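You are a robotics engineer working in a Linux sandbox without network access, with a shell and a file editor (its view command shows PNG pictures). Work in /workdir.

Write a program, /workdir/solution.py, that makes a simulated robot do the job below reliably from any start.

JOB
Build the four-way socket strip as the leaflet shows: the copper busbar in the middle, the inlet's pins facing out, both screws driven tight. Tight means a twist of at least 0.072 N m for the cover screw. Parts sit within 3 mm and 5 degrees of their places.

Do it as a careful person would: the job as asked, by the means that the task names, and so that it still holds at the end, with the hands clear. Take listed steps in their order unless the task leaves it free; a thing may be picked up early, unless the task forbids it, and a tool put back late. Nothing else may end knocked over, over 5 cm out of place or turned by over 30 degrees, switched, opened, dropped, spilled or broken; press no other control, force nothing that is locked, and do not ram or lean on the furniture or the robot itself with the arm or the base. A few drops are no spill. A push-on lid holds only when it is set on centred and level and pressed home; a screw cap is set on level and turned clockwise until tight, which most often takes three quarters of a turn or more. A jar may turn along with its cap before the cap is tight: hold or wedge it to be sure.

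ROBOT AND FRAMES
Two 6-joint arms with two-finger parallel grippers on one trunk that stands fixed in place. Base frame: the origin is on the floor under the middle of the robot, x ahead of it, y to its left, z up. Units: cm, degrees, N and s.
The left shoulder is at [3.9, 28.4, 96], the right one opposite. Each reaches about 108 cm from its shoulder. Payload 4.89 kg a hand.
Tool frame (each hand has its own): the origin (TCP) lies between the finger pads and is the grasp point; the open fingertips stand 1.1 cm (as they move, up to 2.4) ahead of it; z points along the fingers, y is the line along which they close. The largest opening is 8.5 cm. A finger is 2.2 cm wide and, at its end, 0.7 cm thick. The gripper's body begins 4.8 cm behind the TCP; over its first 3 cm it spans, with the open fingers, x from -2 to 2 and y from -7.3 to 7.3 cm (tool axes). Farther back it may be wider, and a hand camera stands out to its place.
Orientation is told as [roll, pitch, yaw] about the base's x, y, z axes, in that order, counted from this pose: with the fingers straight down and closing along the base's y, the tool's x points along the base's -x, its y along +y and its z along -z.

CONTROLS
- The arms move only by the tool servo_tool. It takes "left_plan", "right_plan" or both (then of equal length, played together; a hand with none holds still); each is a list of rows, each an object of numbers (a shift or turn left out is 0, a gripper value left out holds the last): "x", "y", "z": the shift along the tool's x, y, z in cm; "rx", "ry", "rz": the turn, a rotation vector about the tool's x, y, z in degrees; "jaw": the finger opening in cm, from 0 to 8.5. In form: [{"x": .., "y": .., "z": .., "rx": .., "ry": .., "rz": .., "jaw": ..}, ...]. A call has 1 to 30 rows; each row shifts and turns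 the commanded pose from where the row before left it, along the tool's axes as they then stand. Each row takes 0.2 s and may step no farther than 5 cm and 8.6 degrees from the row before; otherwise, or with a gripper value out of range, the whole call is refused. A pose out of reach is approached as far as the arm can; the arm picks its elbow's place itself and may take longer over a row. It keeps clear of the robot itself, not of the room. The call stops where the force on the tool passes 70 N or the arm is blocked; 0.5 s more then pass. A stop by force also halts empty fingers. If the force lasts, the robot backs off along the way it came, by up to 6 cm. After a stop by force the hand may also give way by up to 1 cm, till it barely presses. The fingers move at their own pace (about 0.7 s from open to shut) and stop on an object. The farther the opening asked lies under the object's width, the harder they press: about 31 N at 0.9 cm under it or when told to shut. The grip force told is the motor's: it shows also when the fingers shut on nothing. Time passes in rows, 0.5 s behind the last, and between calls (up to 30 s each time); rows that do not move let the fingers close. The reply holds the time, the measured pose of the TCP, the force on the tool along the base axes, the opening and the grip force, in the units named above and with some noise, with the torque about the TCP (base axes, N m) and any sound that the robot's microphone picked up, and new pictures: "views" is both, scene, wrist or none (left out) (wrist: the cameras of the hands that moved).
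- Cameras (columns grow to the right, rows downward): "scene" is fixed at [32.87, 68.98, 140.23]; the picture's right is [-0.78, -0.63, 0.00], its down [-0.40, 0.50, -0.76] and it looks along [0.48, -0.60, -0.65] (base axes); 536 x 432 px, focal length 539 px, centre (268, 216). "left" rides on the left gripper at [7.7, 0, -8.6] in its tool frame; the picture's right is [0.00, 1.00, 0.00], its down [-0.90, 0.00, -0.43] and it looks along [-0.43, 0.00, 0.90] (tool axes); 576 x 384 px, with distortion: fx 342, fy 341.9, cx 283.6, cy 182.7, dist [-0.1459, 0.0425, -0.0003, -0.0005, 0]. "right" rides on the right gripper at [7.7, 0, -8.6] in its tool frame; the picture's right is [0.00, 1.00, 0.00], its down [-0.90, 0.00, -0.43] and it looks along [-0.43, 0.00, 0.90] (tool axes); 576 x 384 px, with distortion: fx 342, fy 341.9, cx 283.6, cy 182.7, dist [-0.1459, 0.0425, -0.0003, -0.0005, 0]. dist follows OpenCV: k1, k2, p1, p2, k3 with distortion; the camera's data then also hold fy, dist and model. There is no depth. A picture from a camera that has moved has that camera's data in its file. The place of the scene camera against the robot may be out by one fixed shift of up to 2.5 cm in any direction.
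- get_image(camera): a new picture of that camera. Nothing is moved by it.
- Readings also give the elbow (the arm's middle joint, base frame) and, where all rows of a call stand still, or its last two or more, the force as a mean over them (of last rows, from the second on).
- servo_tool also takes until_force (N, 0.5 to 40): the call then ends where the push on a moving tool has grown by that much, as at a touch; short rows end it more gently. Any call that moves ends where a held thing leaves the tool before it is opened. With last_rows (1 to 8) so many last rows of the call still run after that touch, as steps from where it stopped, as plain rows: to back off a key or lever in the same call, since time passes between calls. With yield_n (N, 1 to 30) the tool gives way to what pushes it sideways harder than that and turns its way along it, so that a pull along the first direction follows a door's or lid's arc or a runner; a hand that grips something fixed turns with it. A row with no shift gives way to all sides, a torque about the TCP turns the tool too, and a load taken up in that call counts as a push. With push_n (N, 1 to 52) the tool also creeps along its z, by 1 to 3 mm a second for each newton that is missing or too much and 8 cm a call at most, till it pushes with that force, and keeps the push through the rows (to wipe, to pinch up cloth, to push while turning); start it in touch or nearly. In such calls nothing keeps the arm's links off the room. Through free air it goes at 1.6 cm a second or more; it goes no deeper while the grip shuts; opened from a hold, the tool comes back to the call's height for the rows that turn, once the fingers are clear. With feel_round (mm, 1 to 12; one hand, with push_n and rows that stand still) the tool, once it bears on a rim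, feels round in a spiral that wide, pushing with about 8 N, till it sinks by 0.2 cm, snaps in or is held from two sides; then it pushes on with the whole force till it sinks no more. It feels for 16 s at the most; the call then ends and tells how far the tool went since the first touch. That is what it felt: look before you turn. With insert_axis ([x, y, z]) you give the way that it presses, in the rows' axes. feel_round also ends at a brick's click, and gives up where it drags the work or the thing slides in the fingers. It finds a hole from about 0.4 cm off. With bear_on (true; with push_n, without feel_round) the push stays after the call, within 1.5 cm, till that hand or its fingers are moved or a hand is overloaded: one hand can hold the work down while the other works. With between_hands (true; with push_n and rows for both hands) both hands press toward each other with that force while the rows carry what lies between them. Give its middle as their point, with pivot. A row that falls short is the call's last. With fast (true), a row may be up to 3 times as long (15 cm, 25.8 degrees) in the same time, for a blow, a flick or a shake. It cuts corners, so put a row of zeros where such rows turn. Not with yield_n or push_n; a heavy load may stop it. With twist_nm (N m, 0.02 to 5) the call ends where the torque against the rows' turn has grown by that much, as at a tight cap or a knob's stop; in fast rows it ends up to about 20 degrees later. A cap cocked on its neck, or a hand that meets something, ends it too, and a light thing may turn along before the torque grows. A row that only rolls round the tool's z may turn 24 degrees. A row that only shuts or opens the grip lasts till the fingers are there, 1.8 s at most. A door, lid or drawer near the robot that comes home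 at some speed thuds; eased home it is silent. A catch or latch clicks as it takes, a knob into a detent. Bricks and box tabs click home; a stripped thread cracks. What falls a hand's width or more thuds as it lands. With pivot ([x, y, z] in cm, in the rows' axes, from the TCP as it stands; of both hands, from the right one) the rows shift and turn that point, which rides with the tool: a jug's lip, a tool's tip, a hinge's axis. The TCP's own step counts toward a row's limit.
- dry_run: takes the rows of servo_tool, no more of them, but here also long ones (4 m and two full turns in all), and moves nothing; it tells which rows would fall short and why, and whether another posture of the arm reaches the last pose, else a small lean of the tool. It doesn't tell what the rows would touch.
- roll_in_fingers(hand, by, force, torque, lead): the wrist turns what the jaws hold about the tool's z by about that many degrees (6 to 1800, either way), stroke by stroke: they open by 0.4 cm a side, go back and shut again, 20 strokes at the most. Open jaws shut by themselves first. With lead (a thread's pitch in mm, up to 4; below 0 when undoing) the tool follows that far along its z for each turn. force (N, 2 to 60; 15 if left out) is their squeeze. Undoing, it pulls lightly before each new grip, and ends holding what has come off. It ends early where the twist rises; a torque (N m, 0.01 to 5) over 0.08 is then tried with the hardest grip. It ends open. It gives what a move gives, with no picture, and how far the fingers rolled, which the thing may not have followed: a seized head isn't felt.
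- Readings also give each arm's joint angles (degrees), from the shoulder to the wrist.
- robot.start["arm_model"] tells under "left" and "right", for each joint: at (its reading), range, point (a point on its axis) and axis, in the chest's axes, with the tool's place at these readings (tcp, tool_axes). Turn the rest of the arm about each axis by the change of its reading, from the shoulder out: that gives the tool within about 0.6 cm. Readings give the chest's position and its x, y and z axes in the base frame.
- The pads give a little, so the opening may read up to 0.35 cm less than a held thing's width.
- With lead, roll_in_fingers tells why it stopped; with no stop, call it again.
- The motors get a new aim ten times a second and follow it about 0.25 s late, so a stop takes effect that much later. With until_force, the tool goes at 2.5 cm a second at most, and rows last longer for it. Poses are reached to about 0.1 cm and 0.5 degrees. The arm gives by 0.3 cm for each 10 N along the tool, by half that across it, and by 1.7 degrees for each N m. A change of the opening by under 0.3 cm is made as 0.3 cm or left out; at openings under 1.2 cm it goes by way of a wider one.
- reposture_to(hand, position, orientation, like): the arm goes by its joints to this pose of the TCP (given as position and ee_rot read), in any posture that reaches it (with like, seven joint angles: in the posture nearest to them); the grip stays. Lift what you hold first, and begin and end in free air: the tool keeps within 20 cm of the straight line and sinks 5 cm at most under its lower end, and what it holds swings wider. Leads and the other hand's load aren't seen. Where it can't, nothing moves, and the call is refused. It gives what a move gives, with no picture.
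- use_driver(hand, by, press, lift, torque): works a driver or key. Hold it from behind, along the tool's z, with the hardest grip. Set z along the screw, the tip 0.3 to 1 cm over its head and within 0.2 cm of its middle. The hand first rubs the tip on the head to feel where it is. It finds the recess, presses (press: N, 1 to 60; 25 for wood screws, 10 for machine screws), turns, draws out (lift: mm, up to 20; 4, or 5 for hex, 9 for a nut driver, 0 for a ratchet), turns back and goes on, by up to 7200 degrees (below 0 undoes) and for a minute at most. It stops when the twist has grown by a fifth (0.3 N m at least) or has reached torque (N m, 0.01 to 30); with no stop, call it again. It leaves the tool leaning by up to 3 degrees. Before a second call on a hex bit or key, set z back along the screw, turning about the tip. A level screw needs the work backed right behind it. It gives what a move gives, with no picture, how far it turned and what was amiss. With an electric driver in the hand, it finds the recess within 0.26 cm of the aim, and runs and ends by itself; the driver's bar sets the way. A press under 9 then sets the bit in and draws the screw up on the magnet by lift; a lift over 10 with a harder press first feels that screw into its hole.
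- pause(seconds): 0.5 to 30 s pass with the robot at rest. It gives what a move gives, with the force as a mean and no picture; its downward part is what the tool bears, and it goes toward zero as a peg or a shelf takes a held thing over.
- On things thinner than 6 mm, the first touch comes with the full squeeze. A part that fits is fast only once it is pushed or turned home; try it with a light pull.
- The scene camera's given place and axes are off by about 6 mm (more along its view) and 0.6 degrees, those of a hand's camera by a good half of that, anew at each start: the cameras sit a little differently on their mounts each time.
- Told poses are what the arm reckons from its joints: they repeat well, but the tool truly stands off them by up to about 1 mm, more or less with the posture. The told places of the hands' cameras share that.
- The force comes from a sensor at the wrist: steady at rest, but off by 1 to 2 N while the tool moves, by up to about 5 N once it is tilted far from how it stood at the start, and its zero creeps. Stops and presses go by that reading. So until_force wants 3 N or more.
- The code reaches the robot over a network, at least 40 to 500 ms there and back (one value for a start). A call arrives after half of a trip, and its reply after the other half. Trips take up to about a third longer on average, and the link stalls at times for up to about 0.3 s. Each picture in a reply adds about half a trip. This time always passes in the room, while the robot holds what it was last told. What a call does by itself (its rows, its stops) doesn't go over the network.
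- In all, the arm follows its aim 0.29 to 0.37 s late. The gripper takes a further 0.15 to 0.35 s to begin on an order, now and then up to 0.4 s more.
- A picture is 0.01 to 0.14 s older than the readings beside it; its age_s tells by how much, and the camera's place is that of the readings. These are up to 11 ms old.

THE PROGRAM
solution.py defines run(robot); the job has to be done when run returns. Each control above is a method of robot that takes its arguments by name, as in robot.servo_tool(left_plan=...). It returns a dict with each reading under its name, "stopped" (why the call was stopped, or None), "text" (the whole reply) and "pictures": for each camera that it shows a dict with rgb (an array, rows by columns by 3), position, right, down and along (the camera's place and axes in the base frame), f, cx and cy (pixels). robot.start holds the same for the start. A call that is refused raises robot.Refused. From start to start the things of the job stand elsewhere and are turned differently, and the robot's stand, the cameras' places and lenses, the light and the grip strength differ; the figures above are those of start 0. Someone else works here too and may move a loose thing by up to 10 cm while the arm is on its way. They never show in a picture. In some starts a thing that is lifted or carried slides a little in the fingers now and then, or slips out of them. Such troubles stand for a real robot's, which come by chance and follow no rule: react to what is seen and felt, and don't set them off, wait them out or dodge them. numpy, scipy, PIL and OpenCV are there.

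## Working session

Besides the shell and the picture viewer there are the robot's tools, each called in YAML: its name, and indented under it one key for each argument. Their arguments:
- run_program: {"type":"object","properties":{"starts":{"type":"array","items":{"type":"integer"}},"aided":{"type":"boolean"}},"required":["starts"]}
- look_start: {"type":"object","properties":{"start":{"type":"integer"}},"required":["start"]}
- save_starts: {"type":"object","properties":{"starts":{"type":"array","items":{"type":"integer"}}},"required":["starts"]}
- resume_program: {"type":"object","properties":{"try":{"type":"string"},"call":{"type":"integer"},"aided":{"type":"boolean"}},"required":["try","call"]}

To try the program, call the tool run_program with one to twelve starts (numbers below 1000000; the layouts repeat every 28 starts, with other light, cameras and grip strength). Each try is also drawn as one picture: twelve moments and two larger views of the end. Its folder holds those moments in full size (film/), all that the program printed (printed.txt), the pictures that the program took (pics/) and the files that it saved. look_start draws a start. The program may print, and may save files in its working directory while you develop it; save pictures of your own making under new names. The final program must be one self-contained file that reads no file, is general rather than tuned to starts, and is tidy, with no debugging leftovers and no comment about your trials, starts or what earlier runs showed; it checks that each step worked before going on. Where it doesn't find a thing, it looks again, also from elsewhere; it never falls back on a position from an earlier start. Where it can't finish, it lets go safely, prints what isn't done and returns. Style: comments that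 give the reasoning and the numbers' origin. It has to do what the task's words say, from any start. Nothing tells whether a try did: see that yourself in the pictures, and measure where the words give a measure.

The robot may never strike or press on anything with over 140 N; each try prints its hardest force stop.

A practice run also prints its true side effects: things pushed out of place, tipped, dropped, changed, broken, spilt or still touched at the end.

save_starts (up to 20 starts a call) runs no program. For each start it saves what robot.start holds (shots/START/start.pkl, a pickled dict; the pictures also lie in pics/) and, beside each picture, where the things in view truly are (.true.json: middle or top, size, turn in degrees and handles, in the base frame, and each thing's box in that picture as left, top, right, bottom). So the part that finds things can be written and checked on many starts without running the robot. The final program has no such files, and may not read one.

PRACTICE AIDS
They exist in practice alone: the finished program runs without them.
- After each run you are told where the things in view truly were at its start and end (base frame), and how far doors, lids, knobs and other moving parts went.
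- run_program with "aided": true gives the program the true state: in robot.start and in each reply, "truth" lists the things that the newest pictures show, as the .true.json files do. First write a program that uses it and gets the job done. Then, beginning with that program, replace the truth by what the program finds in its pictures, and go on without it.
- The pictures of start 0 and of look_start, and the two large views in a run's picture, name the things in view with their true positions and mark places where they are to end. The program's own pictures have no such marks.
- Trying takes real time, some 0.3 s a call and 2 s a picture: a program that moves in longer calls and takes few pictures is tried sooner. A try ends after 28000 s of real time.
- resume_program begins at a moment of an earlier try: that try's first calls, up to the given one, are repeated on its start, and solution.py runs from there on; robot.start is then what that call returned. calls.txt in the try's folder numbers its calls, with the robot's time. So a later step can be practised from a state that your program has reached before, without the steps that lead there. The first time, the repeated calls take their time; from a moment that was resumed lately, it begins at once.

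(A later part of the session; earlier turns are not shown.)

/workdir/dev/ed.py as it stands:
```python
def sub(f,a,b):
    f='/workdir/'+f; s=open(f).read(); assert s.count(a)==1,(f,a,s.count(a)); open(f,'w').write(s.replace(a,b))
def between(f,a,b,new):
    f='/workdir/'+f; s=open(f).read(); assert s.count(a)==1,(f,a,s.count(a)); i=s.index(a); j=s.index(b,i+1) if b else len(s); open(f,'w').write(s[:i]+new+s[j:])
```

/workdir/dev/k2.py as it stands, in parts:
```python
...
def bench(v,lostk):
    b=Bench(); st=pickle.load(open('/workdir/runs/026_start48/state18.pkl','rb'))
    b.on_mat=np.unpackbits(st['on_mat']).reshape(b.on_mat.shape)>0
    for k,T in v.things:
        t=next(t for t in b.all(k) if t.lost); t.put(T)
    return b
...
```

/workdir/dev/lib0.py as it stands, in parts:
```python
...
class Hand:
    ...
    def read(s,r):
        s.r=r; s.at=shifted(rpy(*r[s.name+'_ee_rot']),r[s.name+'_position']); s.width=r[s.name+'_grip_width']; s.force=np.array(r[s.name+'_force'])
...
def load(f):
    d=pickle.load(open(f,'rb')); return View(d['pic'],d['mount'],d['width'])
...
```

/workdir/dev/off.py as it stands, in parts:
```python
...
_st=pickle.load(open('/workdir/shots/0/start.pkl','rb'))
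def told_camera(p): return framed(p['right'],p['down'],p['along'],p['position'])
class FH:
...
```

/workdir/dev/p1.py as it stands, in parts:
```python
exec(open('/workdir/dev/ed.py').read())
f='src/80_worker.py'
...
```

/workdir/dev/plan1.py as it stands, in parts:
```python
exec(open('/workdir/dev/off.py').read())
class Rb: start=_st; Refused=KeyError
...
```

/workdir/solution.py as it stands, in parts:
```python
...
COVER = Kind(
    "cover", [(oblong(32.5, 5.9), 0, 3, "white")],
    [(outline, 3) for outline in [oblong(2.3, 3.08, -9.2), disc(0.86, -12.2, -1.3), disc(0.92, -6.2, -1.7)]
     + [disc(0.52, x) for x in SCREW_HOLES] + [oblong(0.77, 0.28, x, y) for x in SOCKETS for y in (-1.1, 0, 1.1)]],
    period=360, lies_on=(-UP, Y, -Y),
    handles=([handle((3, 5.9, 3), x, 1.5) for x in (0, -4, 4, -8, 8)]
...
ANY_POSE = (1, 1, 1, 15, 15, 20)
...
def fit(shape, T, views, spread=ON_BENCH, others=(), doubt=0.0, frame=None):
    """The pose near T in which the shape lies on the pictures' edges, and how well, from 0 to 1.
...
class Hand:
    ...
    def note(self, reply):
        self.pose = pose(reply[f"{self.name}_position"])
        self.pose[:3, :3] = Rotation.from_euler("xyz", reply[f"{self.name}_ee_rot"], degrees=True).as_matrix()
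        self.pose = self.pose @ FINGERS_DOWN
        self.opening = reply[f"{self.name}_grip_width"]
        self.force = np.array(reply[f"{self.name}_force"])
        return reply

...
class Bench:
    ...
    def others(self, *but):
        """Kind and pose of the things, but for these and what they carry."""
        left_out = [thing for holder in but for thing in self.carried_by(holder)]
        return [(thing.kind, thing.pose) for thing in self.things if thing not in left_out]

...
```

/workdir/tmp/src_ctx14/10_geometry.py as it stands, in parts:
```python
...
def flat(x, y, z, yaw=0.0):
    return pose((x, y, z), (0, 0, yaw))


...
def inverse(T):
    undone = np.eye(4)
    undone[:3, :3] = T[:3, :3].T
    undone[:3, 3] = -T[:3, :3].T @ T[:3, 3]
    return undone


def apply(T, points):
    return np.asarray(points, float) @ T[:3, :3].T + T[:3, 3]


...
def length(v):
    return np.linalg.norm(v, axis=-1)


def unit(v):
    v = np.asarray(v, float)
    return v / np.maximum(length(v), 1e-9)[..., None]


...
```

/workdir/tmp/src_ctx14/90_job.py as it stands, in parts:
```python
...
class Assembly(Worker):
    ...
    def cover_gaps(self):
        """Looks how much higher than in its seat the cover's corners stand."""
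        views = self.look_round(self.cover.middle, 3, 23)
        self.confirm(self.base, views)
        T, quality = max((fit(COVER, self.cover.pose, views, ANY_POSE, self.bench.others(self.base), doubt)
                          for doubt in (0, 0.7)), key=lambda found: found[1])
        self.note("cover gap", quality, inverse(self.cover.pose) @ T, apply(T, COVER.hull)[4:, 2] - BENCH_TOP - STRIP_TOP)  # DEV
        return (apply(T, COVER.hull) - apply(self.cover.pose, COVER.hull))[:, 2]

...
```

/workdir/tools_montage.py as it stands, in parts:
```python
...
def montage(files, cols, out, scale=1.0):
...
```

```bash
cd /workdir && python3 - <<'P'
exec(open('dev/ed.py').read())
sub('src/90_job.py','''        T, quality = max((fit(COVER, self.cover.pose, views, ANY_POSE, self.bench.others(self.base), doubt)
                          for doubt in (0, 0.7)), key=lambda found: found[1])
        self.note("cover gap", quality, inverse''','''        fits = [fit(COVER, self.cover.pose, views, ANY_POSE, self.bench.others(self.base), doubt) for doubt in (0, 0.7)]
        T, _ = max(fits, key=lambda found: found[1])
        self.note("cover gap", _, inverse''')
P
dev/final.sh && cp solution.py tmp/final_v2.py && rm -rf tmp/src_ctx14 && cp -r src tmp/src_ctx14 && diff tmp/final_v1.py solution.py | grep -c '^[<>]'
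```

```text
2120 lines; longest 120 ; over 120: []
once: ['run']
['self.note(robot.start)', 'return self.note(getattr(self.robot, control)(**arguments))']
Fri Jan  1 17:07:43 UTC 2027
49
```

run_program:
  starts: [210,211,212,213,214,215,216,217,218,219]

```text
start 210: the program ran to its end; ended at 2229 s after 687 calls; force stops 0; side effects: none; picture: runs/072_start210/film.png
truly, at the start (base frame, cm): strip base middle [75.8, -7.0, 75.7], turned -90.0 degrees; brass busbar middle [67.1, 27.9, 75.2], turned -91.0 degrees; copper busbar middle [92.0, 24.7, 74.8], turned 70.0 degrees; brass busbar middle [70.7, 27.8, 75.2], turned -91.0 degrees; socket insert middle [74.4, 14.5, 75.1], turned -99.0 degrees; safety shutter middle [75.6, -27.6, 74.5], turned -89.0 degrees; socket insert middle [61.0, 27.3, 75.1], turned 152.0 degrees; safety shutter middle [69.0, -17.9, 74.5], turned 34.0 degrees; socket insert middle [77.4, 42.0, 75.1], turned -47.0 degrees; safety shutter middle [61.8, -20.6, 74.5], turned 68.0 degrees; socket insert middle [62.4, -3.4, 75.1], turned -37.0 degrees; safety shutter middle [68.6, -36.0, 74.5], turned -66.0 degrees; power inlet middle [64.2, -11.0, 75.2], turned 93.0 degrees; overload cutout middle [74.2, -40.2, 75.8], turned 51.0 degrees; surge block middle [60.5, -26.2, 75.1], turned 70.0 degrees; rocker unit middle [84.4, -43.8, 75.9], turned 37.0 degrees
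truly, at the end (base frame, cm): strip base middle [75.8, -7.3, 75.7], turned -90.0 degrees; socket insert middle [75.8, -18.6, 75.5], turned -90.0 degrees; safety shutter middle [75.8, -18.6, 76.9], turned -90.0 degrees; socket insert middle [75.8, -9.8, 75.5], turned 90.0 degrees; safety shutter middle [75.8, -14.2, 76.9], turned 90.0 degrees; socket insert middle [75.8, -5.5, 75.5], turned -91.0 degrees; safety shutter middle [75.8, -9.8, 76.9], turned 90.0 degrees; socket insert middle [75.8, -14.2, 75.5], turned -90.0 degrees; safety shutter middle [75.8, -5.4, 76.9], turned -91.0 degrees; power inlet middle [75.9, 7.7, 75.6], turned -90.0 degrees; overload cutout middle [74.6, 4.9, 76.2], turned 89.0 degrees; surge block middle [77.2, 4.9, 75.5], turned 90.0 degrees; rocker unit middle [75.8, 1.9, 76.3], turned 90.0 degrees; pilot lens middle [74.1, -1.1, 76.2], turned 55.0 degrees; strip cover middle [75.8, -7.3, 76.2], turned -90.0 degrees; cover screw middle [75.7, -22.0, 76.9], turned -120.0 degrees
Setback in fitting the insert: the insert is not in the jaws as it should be
A screw is tight: it resists 0.13 N m after 6.1 turns.
A screw is tight: it resists 0.13 N m after 5.7 turns.
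The strip is built, and the screwdriver is back in its block.

start 211: the program ran to its end; ended at 2167 s after 703 calls; force stops 0; side effects: none; picture: runs/072_start211/film.png
truly, at the start (base frame, cm): strip base middle [79.5, -7.5, 75.7], turned -88.0 degrees; brass busbar middle [72.9, 25.6, 75.2], turned -99.0 degrees; copper busbar middle [92.5, 34.2, 74.8], turned 66.0 degrees; brass busbar middle [76.4, 25.1, 75.2], turned -99.0 degrees; socket insert middle [62.5, 24.5, 75.1], turned -91.0 degrees; safety shutter middle [65.9, -3.2, 74.5], turned 77.0 degrees; socket insert middle [84.4, 42.5, 75.1], turned 123.0 degrees; safety shutter middle [70.0, -26.4, 74.5], turned 166.0 degrees; socket insert middle [67.9, 10.1, 75.1], turned -175.0 degrees; safety shutter middle [60.6, -4.2, 74.5], turned 72.0 degrees; socket insert middle [67.6, -11.9, 75.1], turned -139.0 degrees; safety shutter middle [78.2, -36.4, 74.5], turned -82.0 degrees; power inlet middle [75.5, -44.9, 75.2], turned -81.0 degrees; overload cutout middle [94.2, -20.7, 75.8], turned 28.0 degrees; surge block middle [70.7, -20.8, 75.1], turned -62.0 degrees; rocker unit middle [66.0, -36.7, 75.9], turned -104.0 degrees
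truly, at the end (base frame, cm): strip base middle [79.8, -7.8, 75.7], turned -88.0 degrees; brass busbar middle [81.3, -12.6, 75.2], turned -88.0 degrees; copper busbar middle [79.9, -12.6, 75.2], turned 92.0 degrees; brass busbar middle [78.5, -12.6, 75.2], turned -88.0 degrees; safety shutter middle [79.8, -10.4, 76.9], turned 92.0 degrees; socket insert middle [79.7, -6.1, 75.5], turned 92.0 degrees; safety shutter middle [80.0, -14.8, 76.9], turned 92.0 degrees; socket insert middle [79.9, -10.4, 75.5], turned 92.0 degrees; socket insert middle [80.1, -19.2, 75.5], turned -88.0 degrees; surge block middle [80.7, 4.4, 75.5], turned -88.0 degrees; rocker unit middle [79.5, 1.3, 76.3], turned -88.0 degrees; pilot lens middle [77.9, -1.7, 76.2], turned -77.0 degrees; strip cover middle [79.7, -7.8, 76.2], turned -88.0 degrees
Setback in fitting the insert: the insert is not in the jaws as it should be
Setback in setting a screw in: stopped in row 6 (right hand): the held thing left the tool; the commanded pose is now the measured one
A screw is tight: it resists 0.13 N m after 5.9 turns.
A screw is tight: it resists 0.13 N m after 6.0 turns.
The strip is built, and the screwdriver is back in its block.

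start 212: the program ran to its end; ended at 2558 s after 735 calls; force stops 0; side effects: none; picture: runs/072_start212/film.png
truly, at the start (base frame, cm): strip base middle [77.8, -6.6, 75.7], turned -85.0 degrees; brass busbar middle [61.3, 30.4, 74.8], turned -88.0 degrees; copper busbar middle [85.7, 12.8, 74.8], turned -9.0 degrees; brass busbar middle [81.1, 25.9, 74.8], turned -107.0 degrees; socket insert middle [104.1, 20.3, 75.1], turned -8.0 degrees; safety shutter middle [73.4, -40.8, 74.5], turned 79.0 degrees; socket insert middle [87.3, 41.4, 75.1], turned 115.0 degrees; safety shutter middle [68.5, -25.0, 74.5], turned 119.0 degrees; socket insert middle [89.6, 25.6, 75.1], turned 163.0 degrees; safety shutter middle [61.7, -26.2, 74.5], turned 51.0 degrees; socket insert middle [68.0, 1.5, 75.1], turned 25.0 degrees; safety shutter middle [68.8, -31.9, 74.5], turned -93.0 degrees; power inlet middle [79.6, -39.9, 75.2], turned -100.0 degrees; overload cutout middle [66.4, -42.4, 75.8], turned -10.0 degrees; surge block middle [86.6, -45.0, 75.1], turned -48.0 degrees; rocker unit middle [68.3, -9.1, 75.9], turned -165.0 degrees
truly, at the end (base frame, cm): strip base middle [77.8, -6.7, 75.7], turned -85.0 degrees; brass busbar middle [76.9, -11.6, 75.2], turned -85.0 degrees; copper busbar middle [78.3, -11.4, 75.2], turned -85.0 degrees; brass busbar middle [79.6, -11.3, 75.2], turned -85.0 degrees; socket insert middle [78.4, -13.6, 75.5], turned -85.0 degrees; safety shutter middle [78.0, -9.2, 76.9], turned 95.0 degrees; socket insert middle [77.6, -4.9, 75.5], turned 96.0 degrees; safety shutter middle [78.4, -13.6, 76.9], turned 95.0 degrees; socket insert middle [78.0, -9.2, 75.5], turned 95.0 degrees; safety shutter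 middle [77.6, -4.9, 76.9], turned 96.0 degrees; socket insert middle [78.8, -18.0, 75.5], turned 95.0 degrees; safety shutter middle [78.8, -18.0, 76.9], turned -85.0 degrees; power inlet middle [76.4, 8.3, 75.6], turned -85.0 degrees; overload cutout middle [75.4, 5.3, 76.2], turned 95.0 degrees; surge block middle [78.0, 5.6, 75.5], turned -85.0 degrees; rocker unit middle [77.0, 2.5, 76.3], turned -85.0 degrees
A screw is tight: it resists 0.13 N m after 5.9 turns.
A screw is tight: it resists 0.13 N m after 6.3 turns.
The strip is built, and the screwdriver is back in its block.

start 213: the program ran to its end; ended at 2092 s after 664 calls; force stops 0; side effects: none; picture: runs/072_start213/film.png
truly, at the start (base frame, cm): strip base middle [84.3, -14.9, 75.7], turned -90.0 degrees; brass busbar middle [74.2, 13.9, 75.2], turned -99.0 degrees; copper busbar middle [108.0, 19.9, 74.8], turned -77.0 degrees; brass busbar middle [77.7, 13.4, 75.2], turned -99.0 degrees; socket insert middle [65.2, 10.6, 75.1], turned -176.0 degrees; safety shutter middle [68.6, -40.5, 74.5], turned 63.0 degrees; socket insert middle [93.1, 7.8, 75.1], turned -8.0 degrees; safety shutter middle [69.1, -24.4, 74.5], turned -136.0 degrees; socket insert middle [68.7, 28.4, 75.1], turned 37.0 degrees; safety shutter middle [84.8, -37.7, 74.5], turned -132.0 degrees; socket insert middle [70.6, -0.8, 75.1], turned 129.0 degrees; safety shutter middle [75.8, -47.9, 74.5], turned -110.0 degrees; power inlet middle [76.9, -39.8, 75.2], turned 44.0 degrees; overload cutout middle [85.8, -45.2, 75.8], turned 97.0 degrees; surge block middle [73.7, -17.4, 75.1], turned -2.0 degrees; rocker unit middle [99.4, -34.8, 75.9], turned 108.0 degrees
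truly, at the end (base frame, cm): strip base middle [84.4, -15.2, 75.7], turned -90.0 degrees; socket insert middle [84.4, -26.5, 75.5], turned -90.0 degrees; rocker unit middle [84.5, -6.0, 76.3], turned 90.0 degrees; strip cover middle [84.4, -15.1, 76.2], turned -90.0 degrees
A screw is tight: it resists 0.13 N m after 6.3 turns.
A screw is tight: it resists 0.13 N m after 6.4 turns.
The strip is built, and the screwdriver is back in its block.

start 214: the program ran to its end; ended at 3038 s after 857 calls; force stops 0; side effects: none; picture: runs/072_start214/film.png
truly, at the start (base frame, cm): strip base middle [77.4, -7.1, 75.7], turned -86.0 degrees; brass busbar middle [60.9, 33.5, 74.8], turned 107.0 degrees; copper busbar middle [75.3, 25.9, 75.2], turned -90.0 degrees; brass busbar middle [71.7, 25.9, 75.2], turned -90.0 degrees; socket insert middle [65.4, 13.1, 75.1], turned 114.0 degrees; safety shutter middle [63.8, -8.5, 74.5], turned 38.0 degrees; socket insert middle [91.9, 25.6, 75.1], turned 130.0 degrees; safety shutter middle [95.6, -32.2, 74.5], turned 95.0 degrees; socket insert middle [88.9, 16.7, 75.1], turned -126.0 degrees; safety shutter middle [74.9, -41.7, 74.5], turned 53.0 degrees; socket insert middle [88.4, 37.4, 75.1], turned -133.0 degrees; safety shutter middle [65.1, -38.2, 74.5], turned -96.0 degrees; power inlet middle [59.6, -31.1, 75.2], turned -113.0 degrees; overload cutout middle [73.3, -30.2, 75.8], turned 130.0 degrees; surge block middle [65.4, -51.9, 75.1], turned 107.0 degrees; rocker unit middle [78.7, -35.0, 75.9], turned 67.0 degrees
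truly, at the end (base frame, cm): strip base middle [77.0, -7.1, 75.7], turned -87.0 degrees; socket insert middle [77.0, -5.3, 75.5], turned 93.0 degrees; safety shutter middle [76.9, -5.3, 76.9], turned 93.0 degrees; power inlet middle [76.2, 7.9, 75.6], turned -87.0 degrees; overload cutout middle [75.1, 5.0, 76.2], turned 93.0 degrees; surge block middle [77.6, 5.2, 75.5], turned 93.0 degrees; rocker unit middle [76.5, 2.1, 76.3], turned 93.0 degrees; pilot lens middle [75.0, -1.0, 76.2], turned -32.0 degrees; strip cover middle [77.0, -7.1, 76.2], turned -87.0 degrees; cover screw middle [76.7, -0.9, 76.9], turned -101.0 degrees
Setback in fitting the brass busbar: stopped in row 7 (left hand): the held thing left the tool; the commanded pose is now the measured one
Setback in fitting the shutter: stopped in row 13 (right hand): the held thing left the tool; the commanded pose is now the measured one
A screw is tight: it resists 0.13 N m after 6.3 turns.
A screw is tight: it resists 0.13 N m after 5.7 turns.
Setback in putting the screwdriver back: stopped in row 7 (right hand): the held thing left the tool; the commanded pose is now the measured one
The strip is built, and the screwdriver is back in its block.

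start 215: the program ran to its end; ended at 2119 s after 697 calls; force stops 0; side effects: none; picture: runs/072_start215/film.png
truly, at the start (base frame, cm): strip base middle [73.7, -10.0, 75.7], turned -83.0 degrees; brass busbar middle [61.0, 31.1, 74.8], turned 71.0 degrees; copper busbar middle [61.2, -0.9, 74.8], turned -99.0 degrees; brass busbar middle [68.6, 22.2, 75.2], turned -93.0 degrees; socket insert middle [85.8, 40.2, 75.1], turned 97.0 degrees; safety shutter middle [60.8, -18.0, 74.5], turned 103.0 degrees; socket insert middle [80.2, 20.4, 75.1], turned -47.0 degrees; safety shutter middle [58.6, -31.3, 74.5], turned 63.0 degrees; socket insert middle [95.8, 19.5, 75.1], turned -87.0 degrees; safety shutter middle [84.3, -47.6, 74.5], turned 34.0 degrees; socket insert middle [87.0, 29.1, 75.1], turned 155.0 degrees; safety shutter middle [67.2, -33.1, 74.5], turned -73.0 degrees; power inlet middle [64.7, -27.7, 75.2], turned -172.0 degrees; overload cutout middle [76.2, -45.7, 75.8], turned 62.0 degrees; surge block middle [63.4, -12.3, 75.1], turned 36.0 degrees; rocker unit middle [78.5, -32.4, 75.9], turned 52.0 degrees
truly, at the end (base frame, cm): strip base middle [73.7, -10.1, 75.7], turned -84.0 degrees; safety shutter middle [74.9, -21.4, 76.9], turned 97.0 degrees; safety shutter middle [74.4, -17.1, 76.9], turned 96.0 degrees; safety shutter middle [73.9, -12.6, 76.9], turned 96.0 degrees; safety shutter middle [73.4, -8.3, 76.9], turned -83.0 degrees; overload cutout middle [71.0, 1.9, 76.2], turned 96.0 degrees; rocker unit middle [72.6, -0.9, 76.3], turned 96.0 degrees; pilot lens middle [71.2, -4.1, 76.2], turned -82.0 degrees; strip cover middle [73.6, -10.1, 76.2], turned -84.0 degrees; cover screw middle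 [73.0, -3.9, 76.9], turned 38.0 degrees; cover screw middle [75.3, -24.7, 76.9], turned -116.0 degrees
A screw is tight: it resists 0.13 N m after 6.3 turns.
A screw is tight: it resists 0.13 N m after 6.2 turns.
The strip is built, and the screwdriver is back in its block.

start 216: the program ran to its end; ended at 2291 s after 747 calls; force stops 0; side effects: none; picture: runs/072_start216/film.png
truly, at the start (base frame, cm): strip base middle [87.0, 2.8, 75.7], turned 86.0 degrees; brass busbar middle [75.5, 34.3, 75.2], turned -95.0 degrees; copper busbar middle [82.7, 33.7, 75.2], turned -95.0 degrees; brass busbar middle [79.1, 34.0, 75.2], turned -95.0 degrees; socket insert middle [70.9, 8.5, 75.1], turned -155.0 degrees; safety shutter middle [71.6, -34.6, 74.5], turned 175.0 degrees; socket insert middle [106.1, 20.2, 75.1], turned 160.0 degrees; safety shutter middle [77.5, -45.6, 74.5], turned -49.0 degrees; socket insert middle [78.1, 9.4, 75.1], turned -92.0 degrees; safety shutter middle [72.5, -6.7, 74.5], turned -154.0 degrees; socket insert middle [91.9, 42.2, 75.1], turned -177.0 degrees; safety shutter middle [81.3, -31.6, 74.5], turned -61.0 degrees; power inlet middle [76.6, -37.1, 75.2], turned -93.0 degrees; overload cutout middle [71.9, -17.5, 75.8], turned -123.0 degrees; surge block middle [79.0, -6.4, 75.1], turned -3.0 degrees; rocker unit middle [75.7, 2.0, 75.9], turned -79.0 degrees
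truly, at the end (base frame, cm): strip base middle [75.0, -8.9, 75.7], turned 87.0 degrees; safety shutter middle [75.5, -1.9, 76.9], turned -93.0 degrees; safety shutter middle [75.7, 2.5, 76.9], turned -93.0 degrees; safety shutter middle [75.1, -6.3, 76.9], turned -94.0 degrees; safety shutter middle [74.8, -10.7, 76.9], turned -93.0 degrees; power inlet middle [74.1, -23.8, 75.6], turned 87.0 degrees; rocker unit middle [74.5, -18.0, 76.3], turned -93.0 degrees; strip cover middle [74.9, -8.9, 76.2], turned 87.0 degrees; cover screw middle [74.6, -15.1, 76.9], turned 56.0 degrees; cover screw middle [75.9, 5.8, 76.9], turned -152.0 degrees
Setback in fitting the shutter: the shutter does not sit as it should
A screw is tight: it resists 0.13 N m after 6.2 turns.
A screw is tight: it resists 0.13 N m after 6.0 turns.
The strip is built, and the screwdriver is back in its block.

start 217: the program ran to its end; ended at 2409 s after 687 calls; force stops 0; side effects: none; picture: runs/072_start217/film.png
truly, at the start (base frame, cm): strip base middle [78.9, -2.5, 75.7], turned -94.0 degrees; brass busbar middle [62.5, 30.5, 75.2], turned -95.0 degrees; copper busbar middle [78.7, 25.1, 74.8], turned -73.0 degrees; brass busbar middle [66.1, 30.2, 75.2], turned -95.0 degrees; socket insert middle [79.9, 41.9, 75.1], turned 70.0 degrees; safety shutter middle [60.4, -7.7, 74.5], turned -32.0 degrees; socket insert middle [66.2, 16.3, 75.1], turned 149.0 degrees; safety shutter middle [68.2, -18.5, 74.5], turned -112.0 degrees; socket insert middle [95.0, 25.3, 75.1], turned 4.0 degrees; safety shutter middle [97.2, -20.2, 74.5], turned 156.0 degrees; socket insert middle [86.8, 23.7, 75.1], turned 131.0 degrees; safety shutter middle [66.3, -32.3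, 74.5], turned -105.0 degrees; power inlet middle [66.4, -48.8, 75.2], turned 66.0 degrees; overload cutout middle [72.2, -9.7, 75.8], turned -159.0 degrees; surge block middle [60.4, -23.1, 75.1], turned 150.0 degrees; rocker unit middle [67.8, 2.1, 75.9], turned 80.0 degrees
truly, at the end (base frame, cm): strip base middle [79.3, -2.8, 75.7], turned -94.0 degrees; safety shutter middle [79.1, -5.3, 76.9], turned -94.0 degrees; safety shutter middle [79.4, -1.0, 76.9], turned 86.0 degrees; overload cutout middle [78.8, 9.4, 76.2], turned -94.0 degrees; rocker unit middle [79.9, 6.3, 76.3], turned 86.0 degrees; pilot lens middle [78.0, 3.5, 76.2], turned 119.0 degrees; strip cover middle [79.2, -2.8, 76.2], turned -94.0 degrees; cover screw middle [79.7, 3.4, 76.9], turned -136.0 degrees; bar holder middle [66.1, 30.2, 74.5], turned -95.0 degrees; cross screwdriver middle [79.1, -36.9, 81.9], turned -128.0 degrees
A screw is tight: it resists 0.13 N m after 6.3 turns.
A screw is tight: it resists 0.13 N m after 6.2 turns.
The strip is built, and the screwdriver is back in its block.

start 218: the program ran to its end; ended at 2034 s after 641 calls; force stops 0; side effects: none; picture: runs/072_start218/film.png
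truly, at the start (base frame, cm): strip base middle [71.8, -11.6, 75.7], turned 81.0 degrees; brass busbar middle [62.4, 23.3, 75.2], turned -94.0 degrees; copper busbar middle [103.3, 20.5, 74.8], turned 163.0 degrees; brass busbar middle [75.1, 23.3, 74.8], turned -102.0 degrees; socket insert middle [85.0, 16.1, 75.1], turned 105.0 degrees; safety shutter middle [81.4, -19.6, 74.5], turned -172.0 degrees; socket insert middle [84.2, 38.3, 75.1], turned -149.0 degrees; safety shutter middle [64.0, -41.8, 74.5], turned -113.0 degrees; socket insert middle [83.1, 26.0, 75.1], turned 133.0 degrees; safety shutter middle [61.3, -7.3, 74.5], turned 76.0 degrees; socket insert middle [71.2, 39.8, 75.1], turned -42.0 degrees; safety shutter middle [70.1, -38.9, 74.5], turned -95.0 degrees; power inlet middle [73.7, -44.0, 75.2], turned -119.0 degrees; overload cutout middle [96.3, -38.5, 75.8], turned -88.0 degrees; surge block middle [68.3, -30.5, 75.1], turned -22.0 degrees; rocker unit middle [94.2, -24.2, 75.9], turned 49.0 degrees
truly, at the end (base frame, cm): strip base middle [72.0, -11.6, 75.7], turned 81.0 degrees; safety shutter middle [73.6, -0.3, 76.9], turned -99.0 degrees; safety shutter middle [73.0, -4.7, 76.9], turned 81.0 degrees; safety shutter middle [72.4, -9.1, 76.9], turned -98.0 degrees; rocker unit middle [70.6, -20.7, 76.3], turned 81.0 degrees; strip cover middle [72.0, -11.5, 76.2], turned 81.0 degrees; cover screw middle [74.2, 3.0, 76.9], turned 21.0 degrees
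A screw is tight: it resists 0.13 N m after 5.7 turns.
A screw is tight: it resists 0.13 N m after 6.3 turns.
The strip is built, and the screwdriver is back in its block.

start 219: the program ran to its end; ended at 2220 s after 710 calls; force stops 0; side effects: none; picture: runs/072_start219/film.png
truly, at the start (base frame, cm): strip base middle [70.2, -24.1, 75.7], turned 77.0 degrees; brass busbar middle [65.2, 14.0, 75.2], turned -90.0 degrees; copper busbar middle [87.8, 4.1, 74.8], turned 23.0 degrees; brass busbar middle [68.8, 14.0, 75.2], turned -90.0 degrees; socket insert middle [59.2, 15.4, 75.1], turned 89.0 degrees; safety shutter middle [65.3, -48.8, 74.5], turned -92.0 degrees; socket insert middle [61.4, 27.7, 75.1], turned 54.0 degrees; safety shutter middle [80.8, -53.0, 74.5], turned 131.0 degrees; socket insert middle [66.9, -2.6, 75.1], turned 96.0 degrees; safety shutter middle [58.2, -17.8, 74.5], turned -70.0 degrees; socket insert middle [96.5, 15.6, 75.1], turned -177.0 degrees; safety shutter middle [75.7, -44.8, 74.5], turned -102.0 degrees; power inlet middle [57.9, -34.9, 75.2], turned 115.0 degrees; overload cutout middle [59.5, -27.4, 75.8], turned 74.0 degrees; surge block middle [98.9, -34.3, 75.1], turned -20.0 degrees; rocker unit middle [72.5, -51.7, 75.9], turned 17.0 degrees
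truly, at the end (base frame, cm): strip base middle [70.0, -23.6, 75.7], turned 78.0 degrees; rocker unit middle [68.0, -32.6, 76.3], turned 78.0 degrees; strip cover middle [70.0, -23.6, 76.2], turned 78.0 degrees; cover screw middle [73.2, -9.3, 76.9], turned 37.0 degrees
Setback in fitting the insert: the insert is not in the jaws as it should be
A screw is tight: it resists 0.13 N m after 6.2 turns.
A screw is tight: it resists 0.13 N m after 6.4 turns.
The strip is built, and the screwdriver is back in its block.
```

```bash
cd /workdir; ls runs/072_start210/film runs/072_start210 | tr '\n' ' '; for s in $(seq 210 219); do ls runs/072_start$s/pics/*.png | wc -l; done; cat tools_montage.py
```

```text
runs/072_start210: calls.txt film film.png pics printed.txt solution.py  runs/072_start210/film: 00_0s.png 01_38s.png 02_128s.png 03_222s.png 04_350s.png 05_497s.png 06_763s.png 07_1056s.png 08_1301s.png 09_1525s.png 10_1930s.png 11_2229s.png 159
167
170
161
180
159
171
160
154
161
import sys, cv2, numpy as np
def montage(files, cols, out, scale=1.0):
    ims=[cv2.imread(f) if isinstance(f,str) else f for f in files]
    ims=[cv2.resize(i,None,fx=scale,fy=scale,interpolation=cv2.INTER_CUBIC) for i in ims]
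    h=max(i.shape[0] for i in ims); w=max(i.shape[1] for i in ims)
    rows=(len(ims)+cols-1)//cols
    M=np.zeros((rows*h,cols*w,3),np.uint8)
    for k,i in enumerate(ims):
        M[(k//cols)*h:(k//cols)*h+i.shape[0],(k%cols)*w:(k%cols)*w+i.shape[1]]=i
    cv2.imwrite(out,M)
if __name__=='__main__':
    montage(sys.argv[4:],int(sys.argv[2]),sys.argv[1],float(sys.argv[3]))
```

View /workdir/runs/072_start214/film.png

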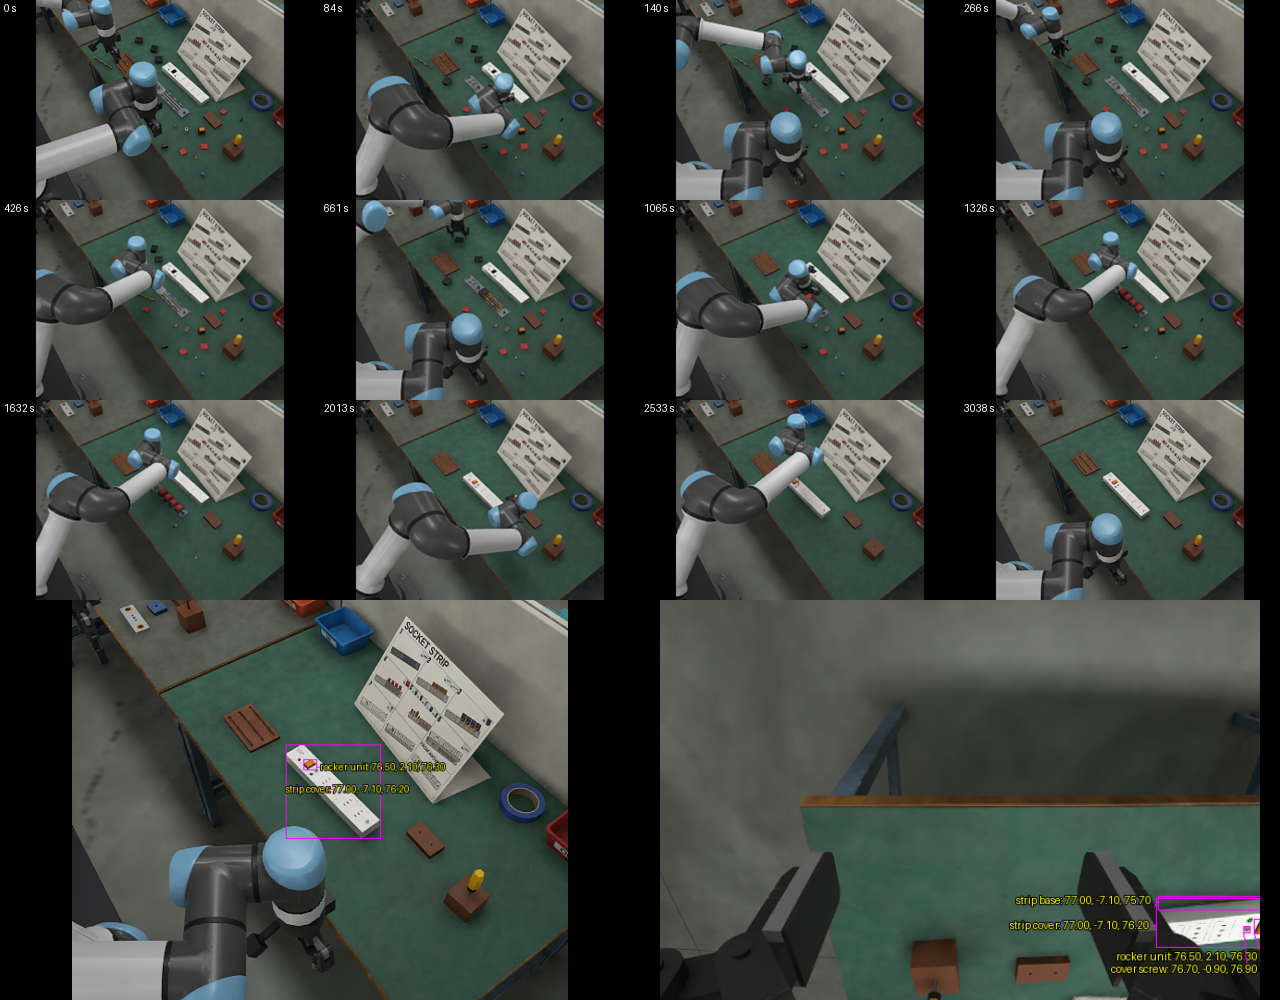

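```bash
cd /workdir && export OMP_NUM_THREADS=1 OPENBLAS_NUM_THREADS=1 && cat > dev/k27.py <<'E'
exec(open('/workdir/dev/off.py').read())
import os
R={210:(75.8,-7,-90,75.8,-7.3,-90),211:(79.5,-7.5,-88,79.8,-7.8,-88),212:(77.8,-6.6,-85,77.8,-6.7,-85),213:(84.3,-14.9,-90,84.4,-15.2,-90),214:(77.4,-7.1,-86,77,-7.1,-87),215:(73.7,-10,-83,73.7,-10.1,-84),216:(87,2.8,86,75,-8.9,87),217:(78.9,-2.5,-94,79.3,-2.8,-94),218:(71.8,-11.6,81,72,-11.6,81),219:(70.2,-24.1,77,70,-23.6,78)}
def views(s):
    d=f'/workdir/runs/072_start{s}/pics/'; out=[]
    for f in sorted(os.listdir(d)):
        if f.endswith('.png') and not f.startswith('000'):
            p=json.load(open(d+f[:-4]+'.json')); p['file']=d+f; out.append(p)
    return out
def px(p,P):
    C=told_camera(p); q=apply(inverse(C),P)
    K=np.array([[p['f'],0,p['cx']],[0,p.get('fy',p['f']),p['cy']],[0,0,1]])
    u=cv2.projectPoints(q.reshape(-1,1,3),np.zeros(3),np.zeros(3),K,np.array(p['dist'],float))[0].reshape(P.shape[:-1]+(2,))
    bad=(q[...,2]<1)|(length(q[...,:2])>1.2*q[...,2]); u[bad]=-99
    return u
def rect(p,B,x0,x1,y,z,res):
    xs,ys=np.arange(x0,x1,res),np.arange(y,-y,-res); G=np.dstack([*np.meshgrid(xs,ys),np.full((len(ys),len(xs)),z)])
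    u=px(p,apply(B,G)).astype(np.float32)
    return cv2.remap(cv2.imread(p['file']),u[...,0],u[...,1],cv2.INTER_CUBIC)
def bright(im): return np.clip(255*(im/max(60,np.percentile(im,99.5)))**.8,0,255).astype(np.uint8)
rows=[]
for s,r in R.items():
    vs=views(s); B0=flat(r[0],r[1],74,r[2]); B1=flat(r[3],r[4],74,r[5])
    # busbars: the picture in which all three grooves are most coloured
    def sc(p):
        im=rect(p,B0,-2,12,2,1.9,.1).astype(float); warm=np.clip((im[...,2]-im[...,0])/(im.sum(2)+20)-.1,0,.05)
        red=((im[...,2]>2*im[...,1])&(im[...,2]>40)).mean()
        return min(warm[a:a+13].mean() for a in (0,13,26))*(red<.02)/length(np.array(p['position'])-apply(B0,(5,0,2)))
    a=max(vs[20:70],key=sc)
    # the last pictures in which the red shutters are bare
    def bare(p):
        im=rect(p,B1,-3,4,1.5,3.3,.1).astype(float); return ((im[...,2]>1.8*im[...,1])&(im[...,2]>30)).mean()>.3
    last=max(i for i,p in enumerate(vs) if bare(p))
    P=apply(B1,np.array([[-15.8,0,1.6]]))
    def good(p):
        u=px(p,P)[0]; d=unit(np.array(p['position'])-P[0])
        return (30<u[0]<546 and 30<u[1]<250)*(1-d@B1[:3,0])/length(np.array(p['position'])-P[0])**.5
    b=max(vs[last-16:last+1],key=good); u=px(b,P)[0]
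    crop=cv2.resize(cv2.getRectSubPix(cv2.imread(b['file']),(100,80),(float(u[0]),float(u[1]))),(250,200),interpolation=cv2.INTER_CUBIC)
    top=bright(rect(a,B0,-3,13,3.2,1.9,.032))
    im=np.hstack([cv2.resize(top,(500,200)),np.clip(255*(crop/np.percentile(crop,99.5))**.6,0,255).astype(np.uint8)])
    cv2.putText(im,str(s),(4,18),0,.6,(0,255,255),2); rows.append(im)
montage(rows,2,'/workdir/tmp/check72.png')
E
python3 dev/k27.py; python3 tools_montage.py tmp/end72.png 4 0.85 $(for s in $(seq 210 219); do ls runs/072_start$s/film/11_*; done)
```

```text
(no output)
```

View /workdir/tmp/check72.png

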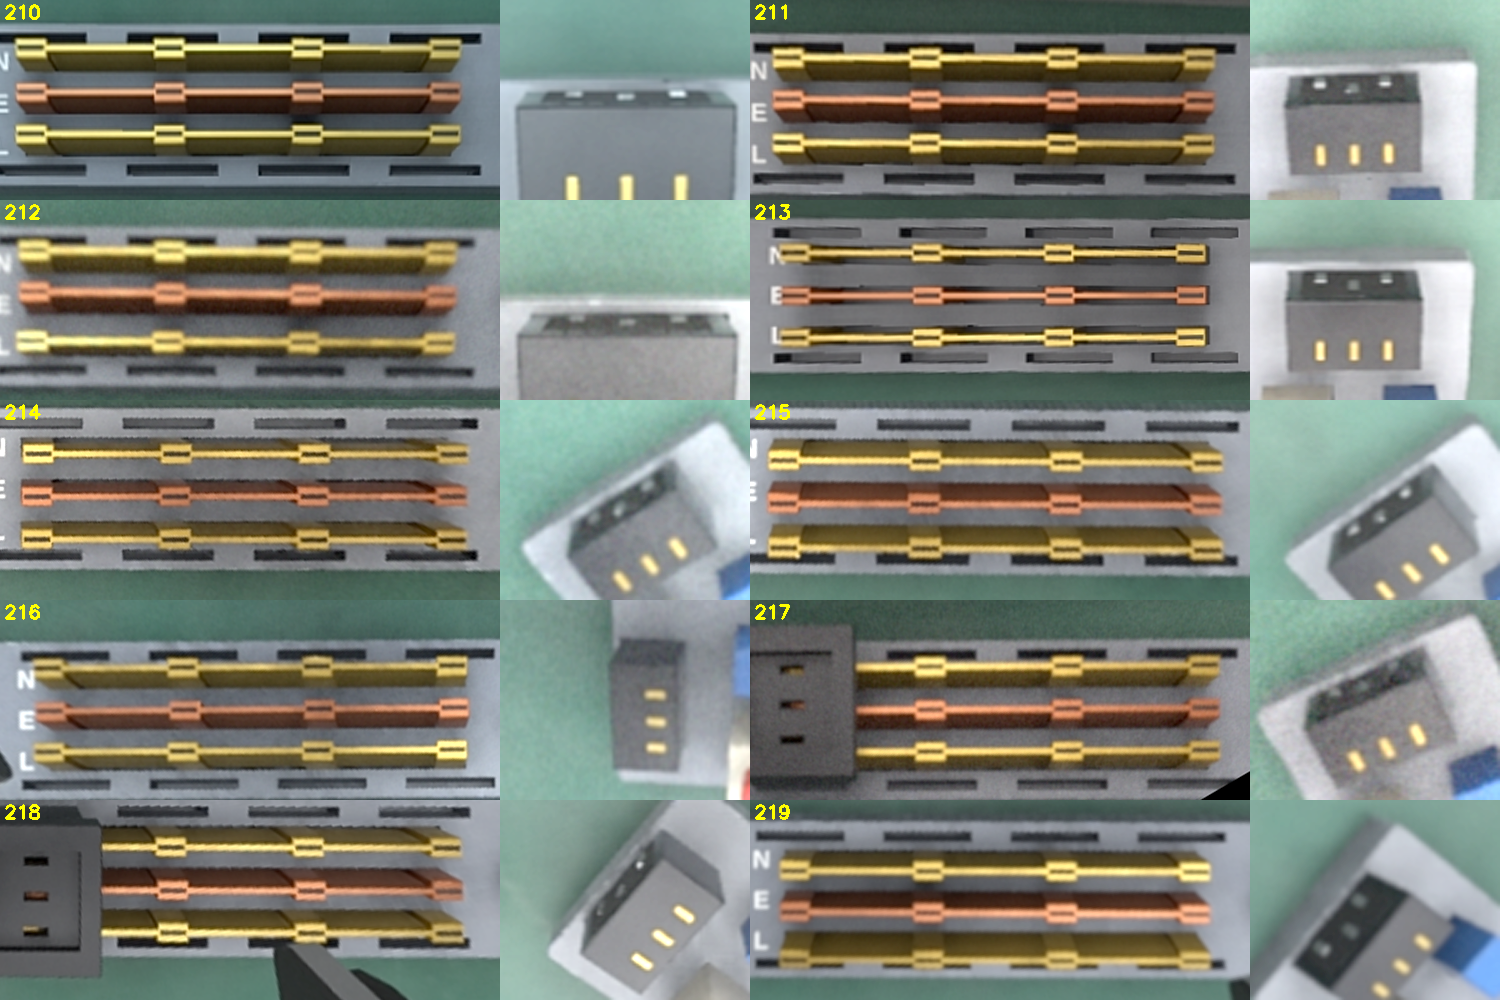

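View /workdir/tmp/end72.png

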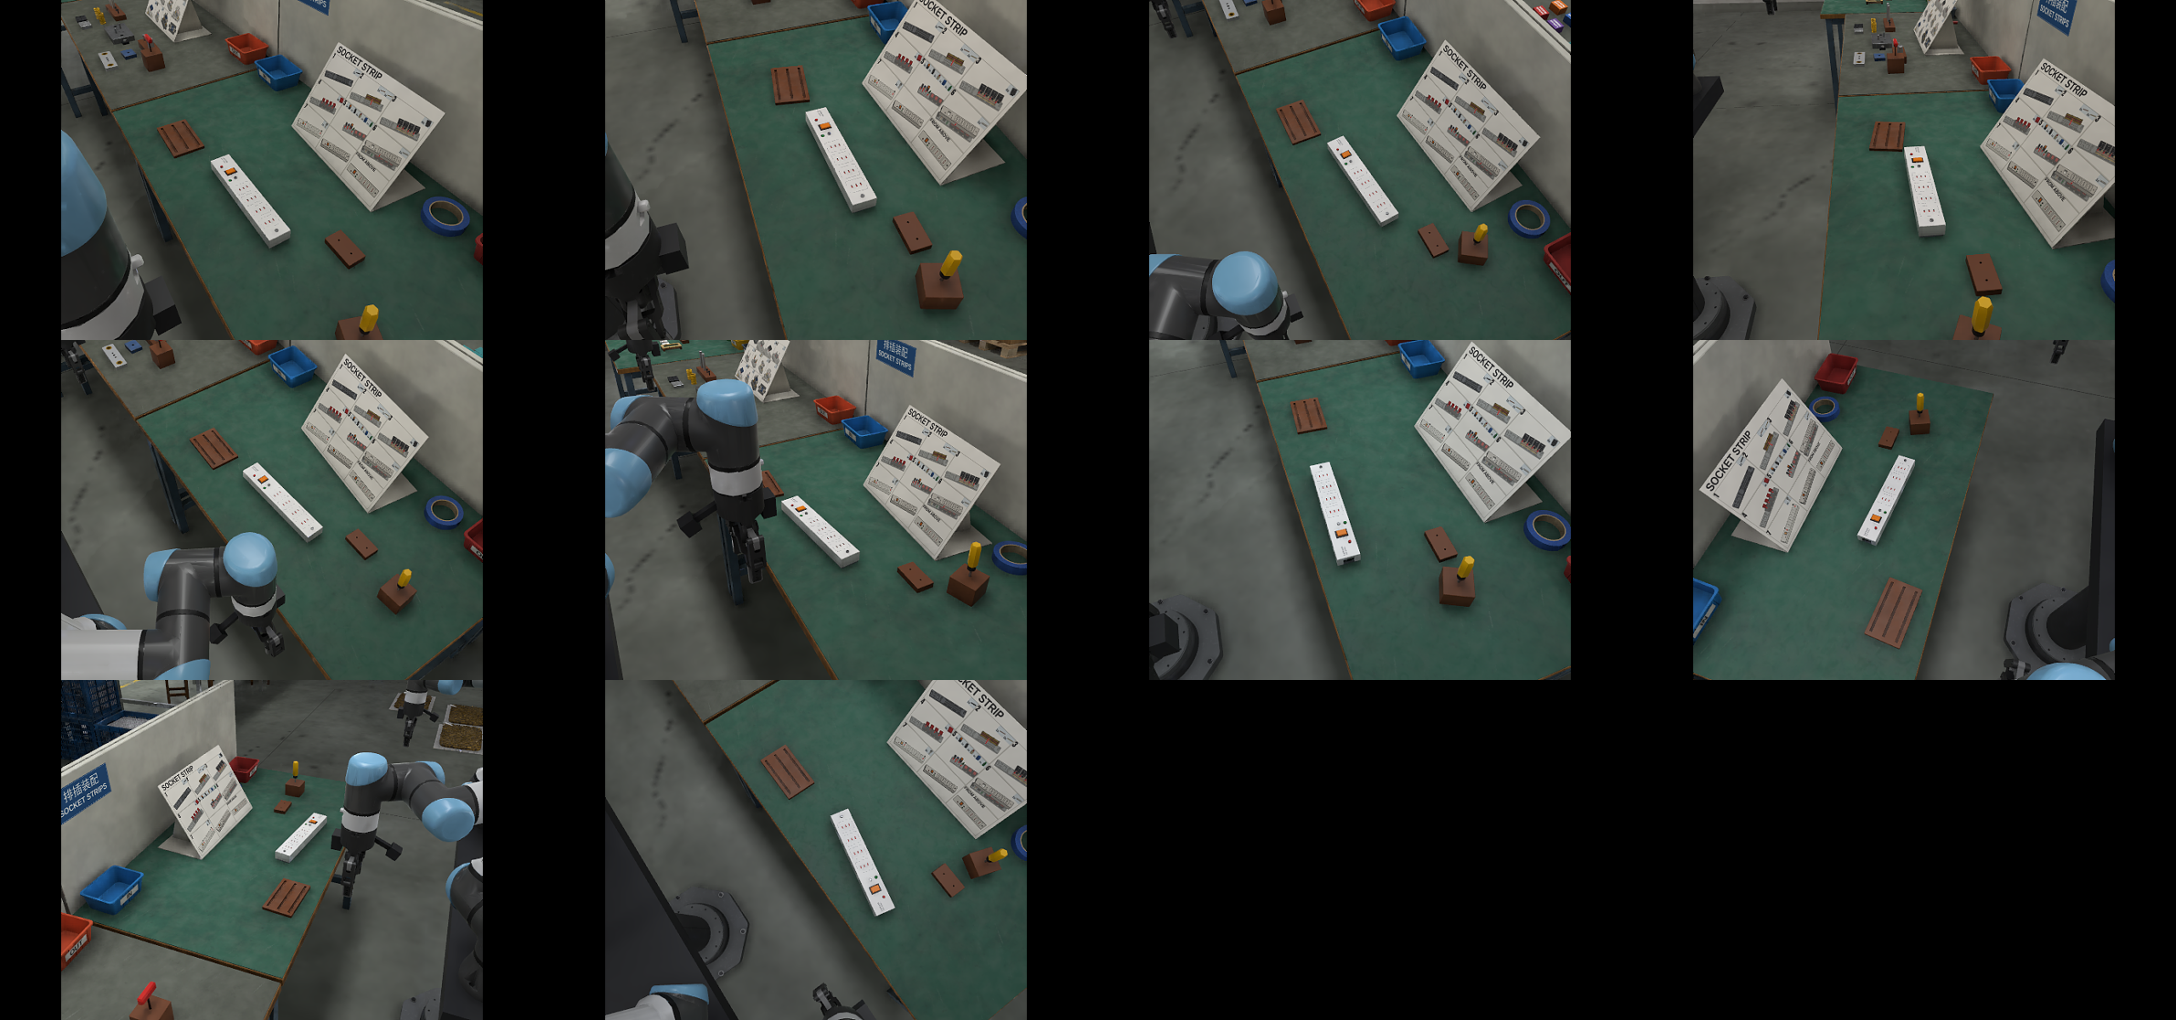

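```bash
cd /workdir && cmp solution.py tmp/final_v2.py; tail -1 runs/072_start214/calls.txt; tail -1 runs/072_start216/calls.txt; grep -h -B3 "SETBACK the insert is not in the jaws" runs/0[4-6]*/log.txt | grep -E "gripped|plan|move" | cut -c1-150 | tail -24
cat > solution.py <<'E'
def run(robot):
    r = robot.servo_tool(right_plan=[dict(x=-2.2, y=3.9)] * 10 + [{}], views="wrist")
    for t in r["truth"]:
        print(t["name"], t["centre"], t["yaw"], t["tilt"])
E
```

```text
857 3037.5 s servo_tool
747 2290.9 s servo_tool
```

resume_program:
  try: "072_start214"
  call: 857
  aided: true

```text
start 214: the program ran to its end; ended at 3041 s after 1 calls; force stops 0; side effects: none; picture: runs/073_start214/film.png
truly, at the start (base frame, cm): strip base middle [77.4, -7.1, 75.7], turned -86.0 degrees; brass busbar middle [60.9, 33.5, 74.8], turned 107.0 degrees; copper busbar middle [75.3, 25.9, 75.2], turned -90.0 degrees; brass busbar middle [71.7, 25.9, 75.2], turned -90.0 degrees; socket insert middle [65.4, 13.1, 75.1], turned 114.0 degrees; safety shutter middle [63.8, -8.5, 74.5], turned 38.0 degrees; socket insert middle [91.9, 25.6, 75.1], turned 130.0 degrees; safety shutter middle [95.6, -32.2, 74.5], turned 95.0 degrees; socket insert middle [88.9, 16.7, 75.1], turned -126.0 degrees; safety shutter middle [74.9, -41.7, 74.5], turned 53.0 degrees; socket insert middle [88.4, 37.4, 75.1], turned -133.0 degrees; safety shutter middle [65.1, -38.2, 74.5], turned -96.0 degrees; power inlet middle [59.6, -31.1, 75.2], turned -113.0 degrees; overload cutout middle [73.3, -30.2, 75.8], turned 130.0 degrees; surge block middle [65.4, -51.9, 75.1], turned 107.0 degrees; rocker unit middle [78.7, -35.0, 75.9], turned 67.0 degrees
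truly, at the end (base frame, cm): strip base middle [77.0, -7.1, 75.7], turned -87.0 degrees; brass busbar middle [78.7, -11.8, 75.2], turned -87.0 degrees; copper busbar middle [77.3, -11.9, 75.2], turned -87.0 degrees; brass busbar middle [75.9, -12.0, 75.2], turned -87.0 degrees; socket insert middle [77.5, -14.1, 75.5], turned 93.0 degrees; safety shutter middle [77.7, -18.4, 76.9], turned 93.0 degrees; socket insert middle [77.0, -5.3, 75.5], turned 93.0 degrees; socket insert middle [77.7, -18.4, 75.5], turned -87.0 degrees; overload cutout middle [75.1, 5.0, 76.2], turned 93.0 degrees; rocker unit middle [76.5, 2.1, 76.3], turned 93.0 degrees; pilot lens middle [75.0, -1.0, 76.2], turned -32.0 degrees; strip cover middle [77.0, -7.1, 76.2], turned -87.0 degrees; cover screw middle [77.9, -21.8, 76.9], turned -123.0 degrees; cover screw middle [76.7, -0.9, 76.9], turned -101.0 degrees
strip base [77.0, -7.1, 75.7] -87.0 0
brass busbar [78.7, -11.8, 75.2] -87.0 0
copper busbar [77.3, -11.9, 75.2] -87.0 0
brass busbar [75.9, -12.0, 75.2] -87.0 0
socket insert [77.5, -14.1, 75.5] 93.0 0
safety shutter [77.7, -18.4, 76.9] 93.0 180
socket insert [77.0, -5.3, 75.5] 93.0 0
safety shutter [77.3, -9.7, 76.9] 93.0 0
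socket insert [77.7, -18.4, 75.5] -87.0 0
safety shutter [76.9, -5.3, 76.9] 93.0 0
socket insert [77.2, -9.7, 75.5] -87.0 0
safety shutter [77.5, -14.0, 76.9] -87.0 0
power inlet [76.2, 7.9, 75.6] -87.0 0
overload cutout [75.1, 5.0, 76.2] 93.0 0
surge block [77.6, 5.2, 75.5] 93.0 0
rocker unit [76.5, 2.1, 76.3] 93.0 0
```

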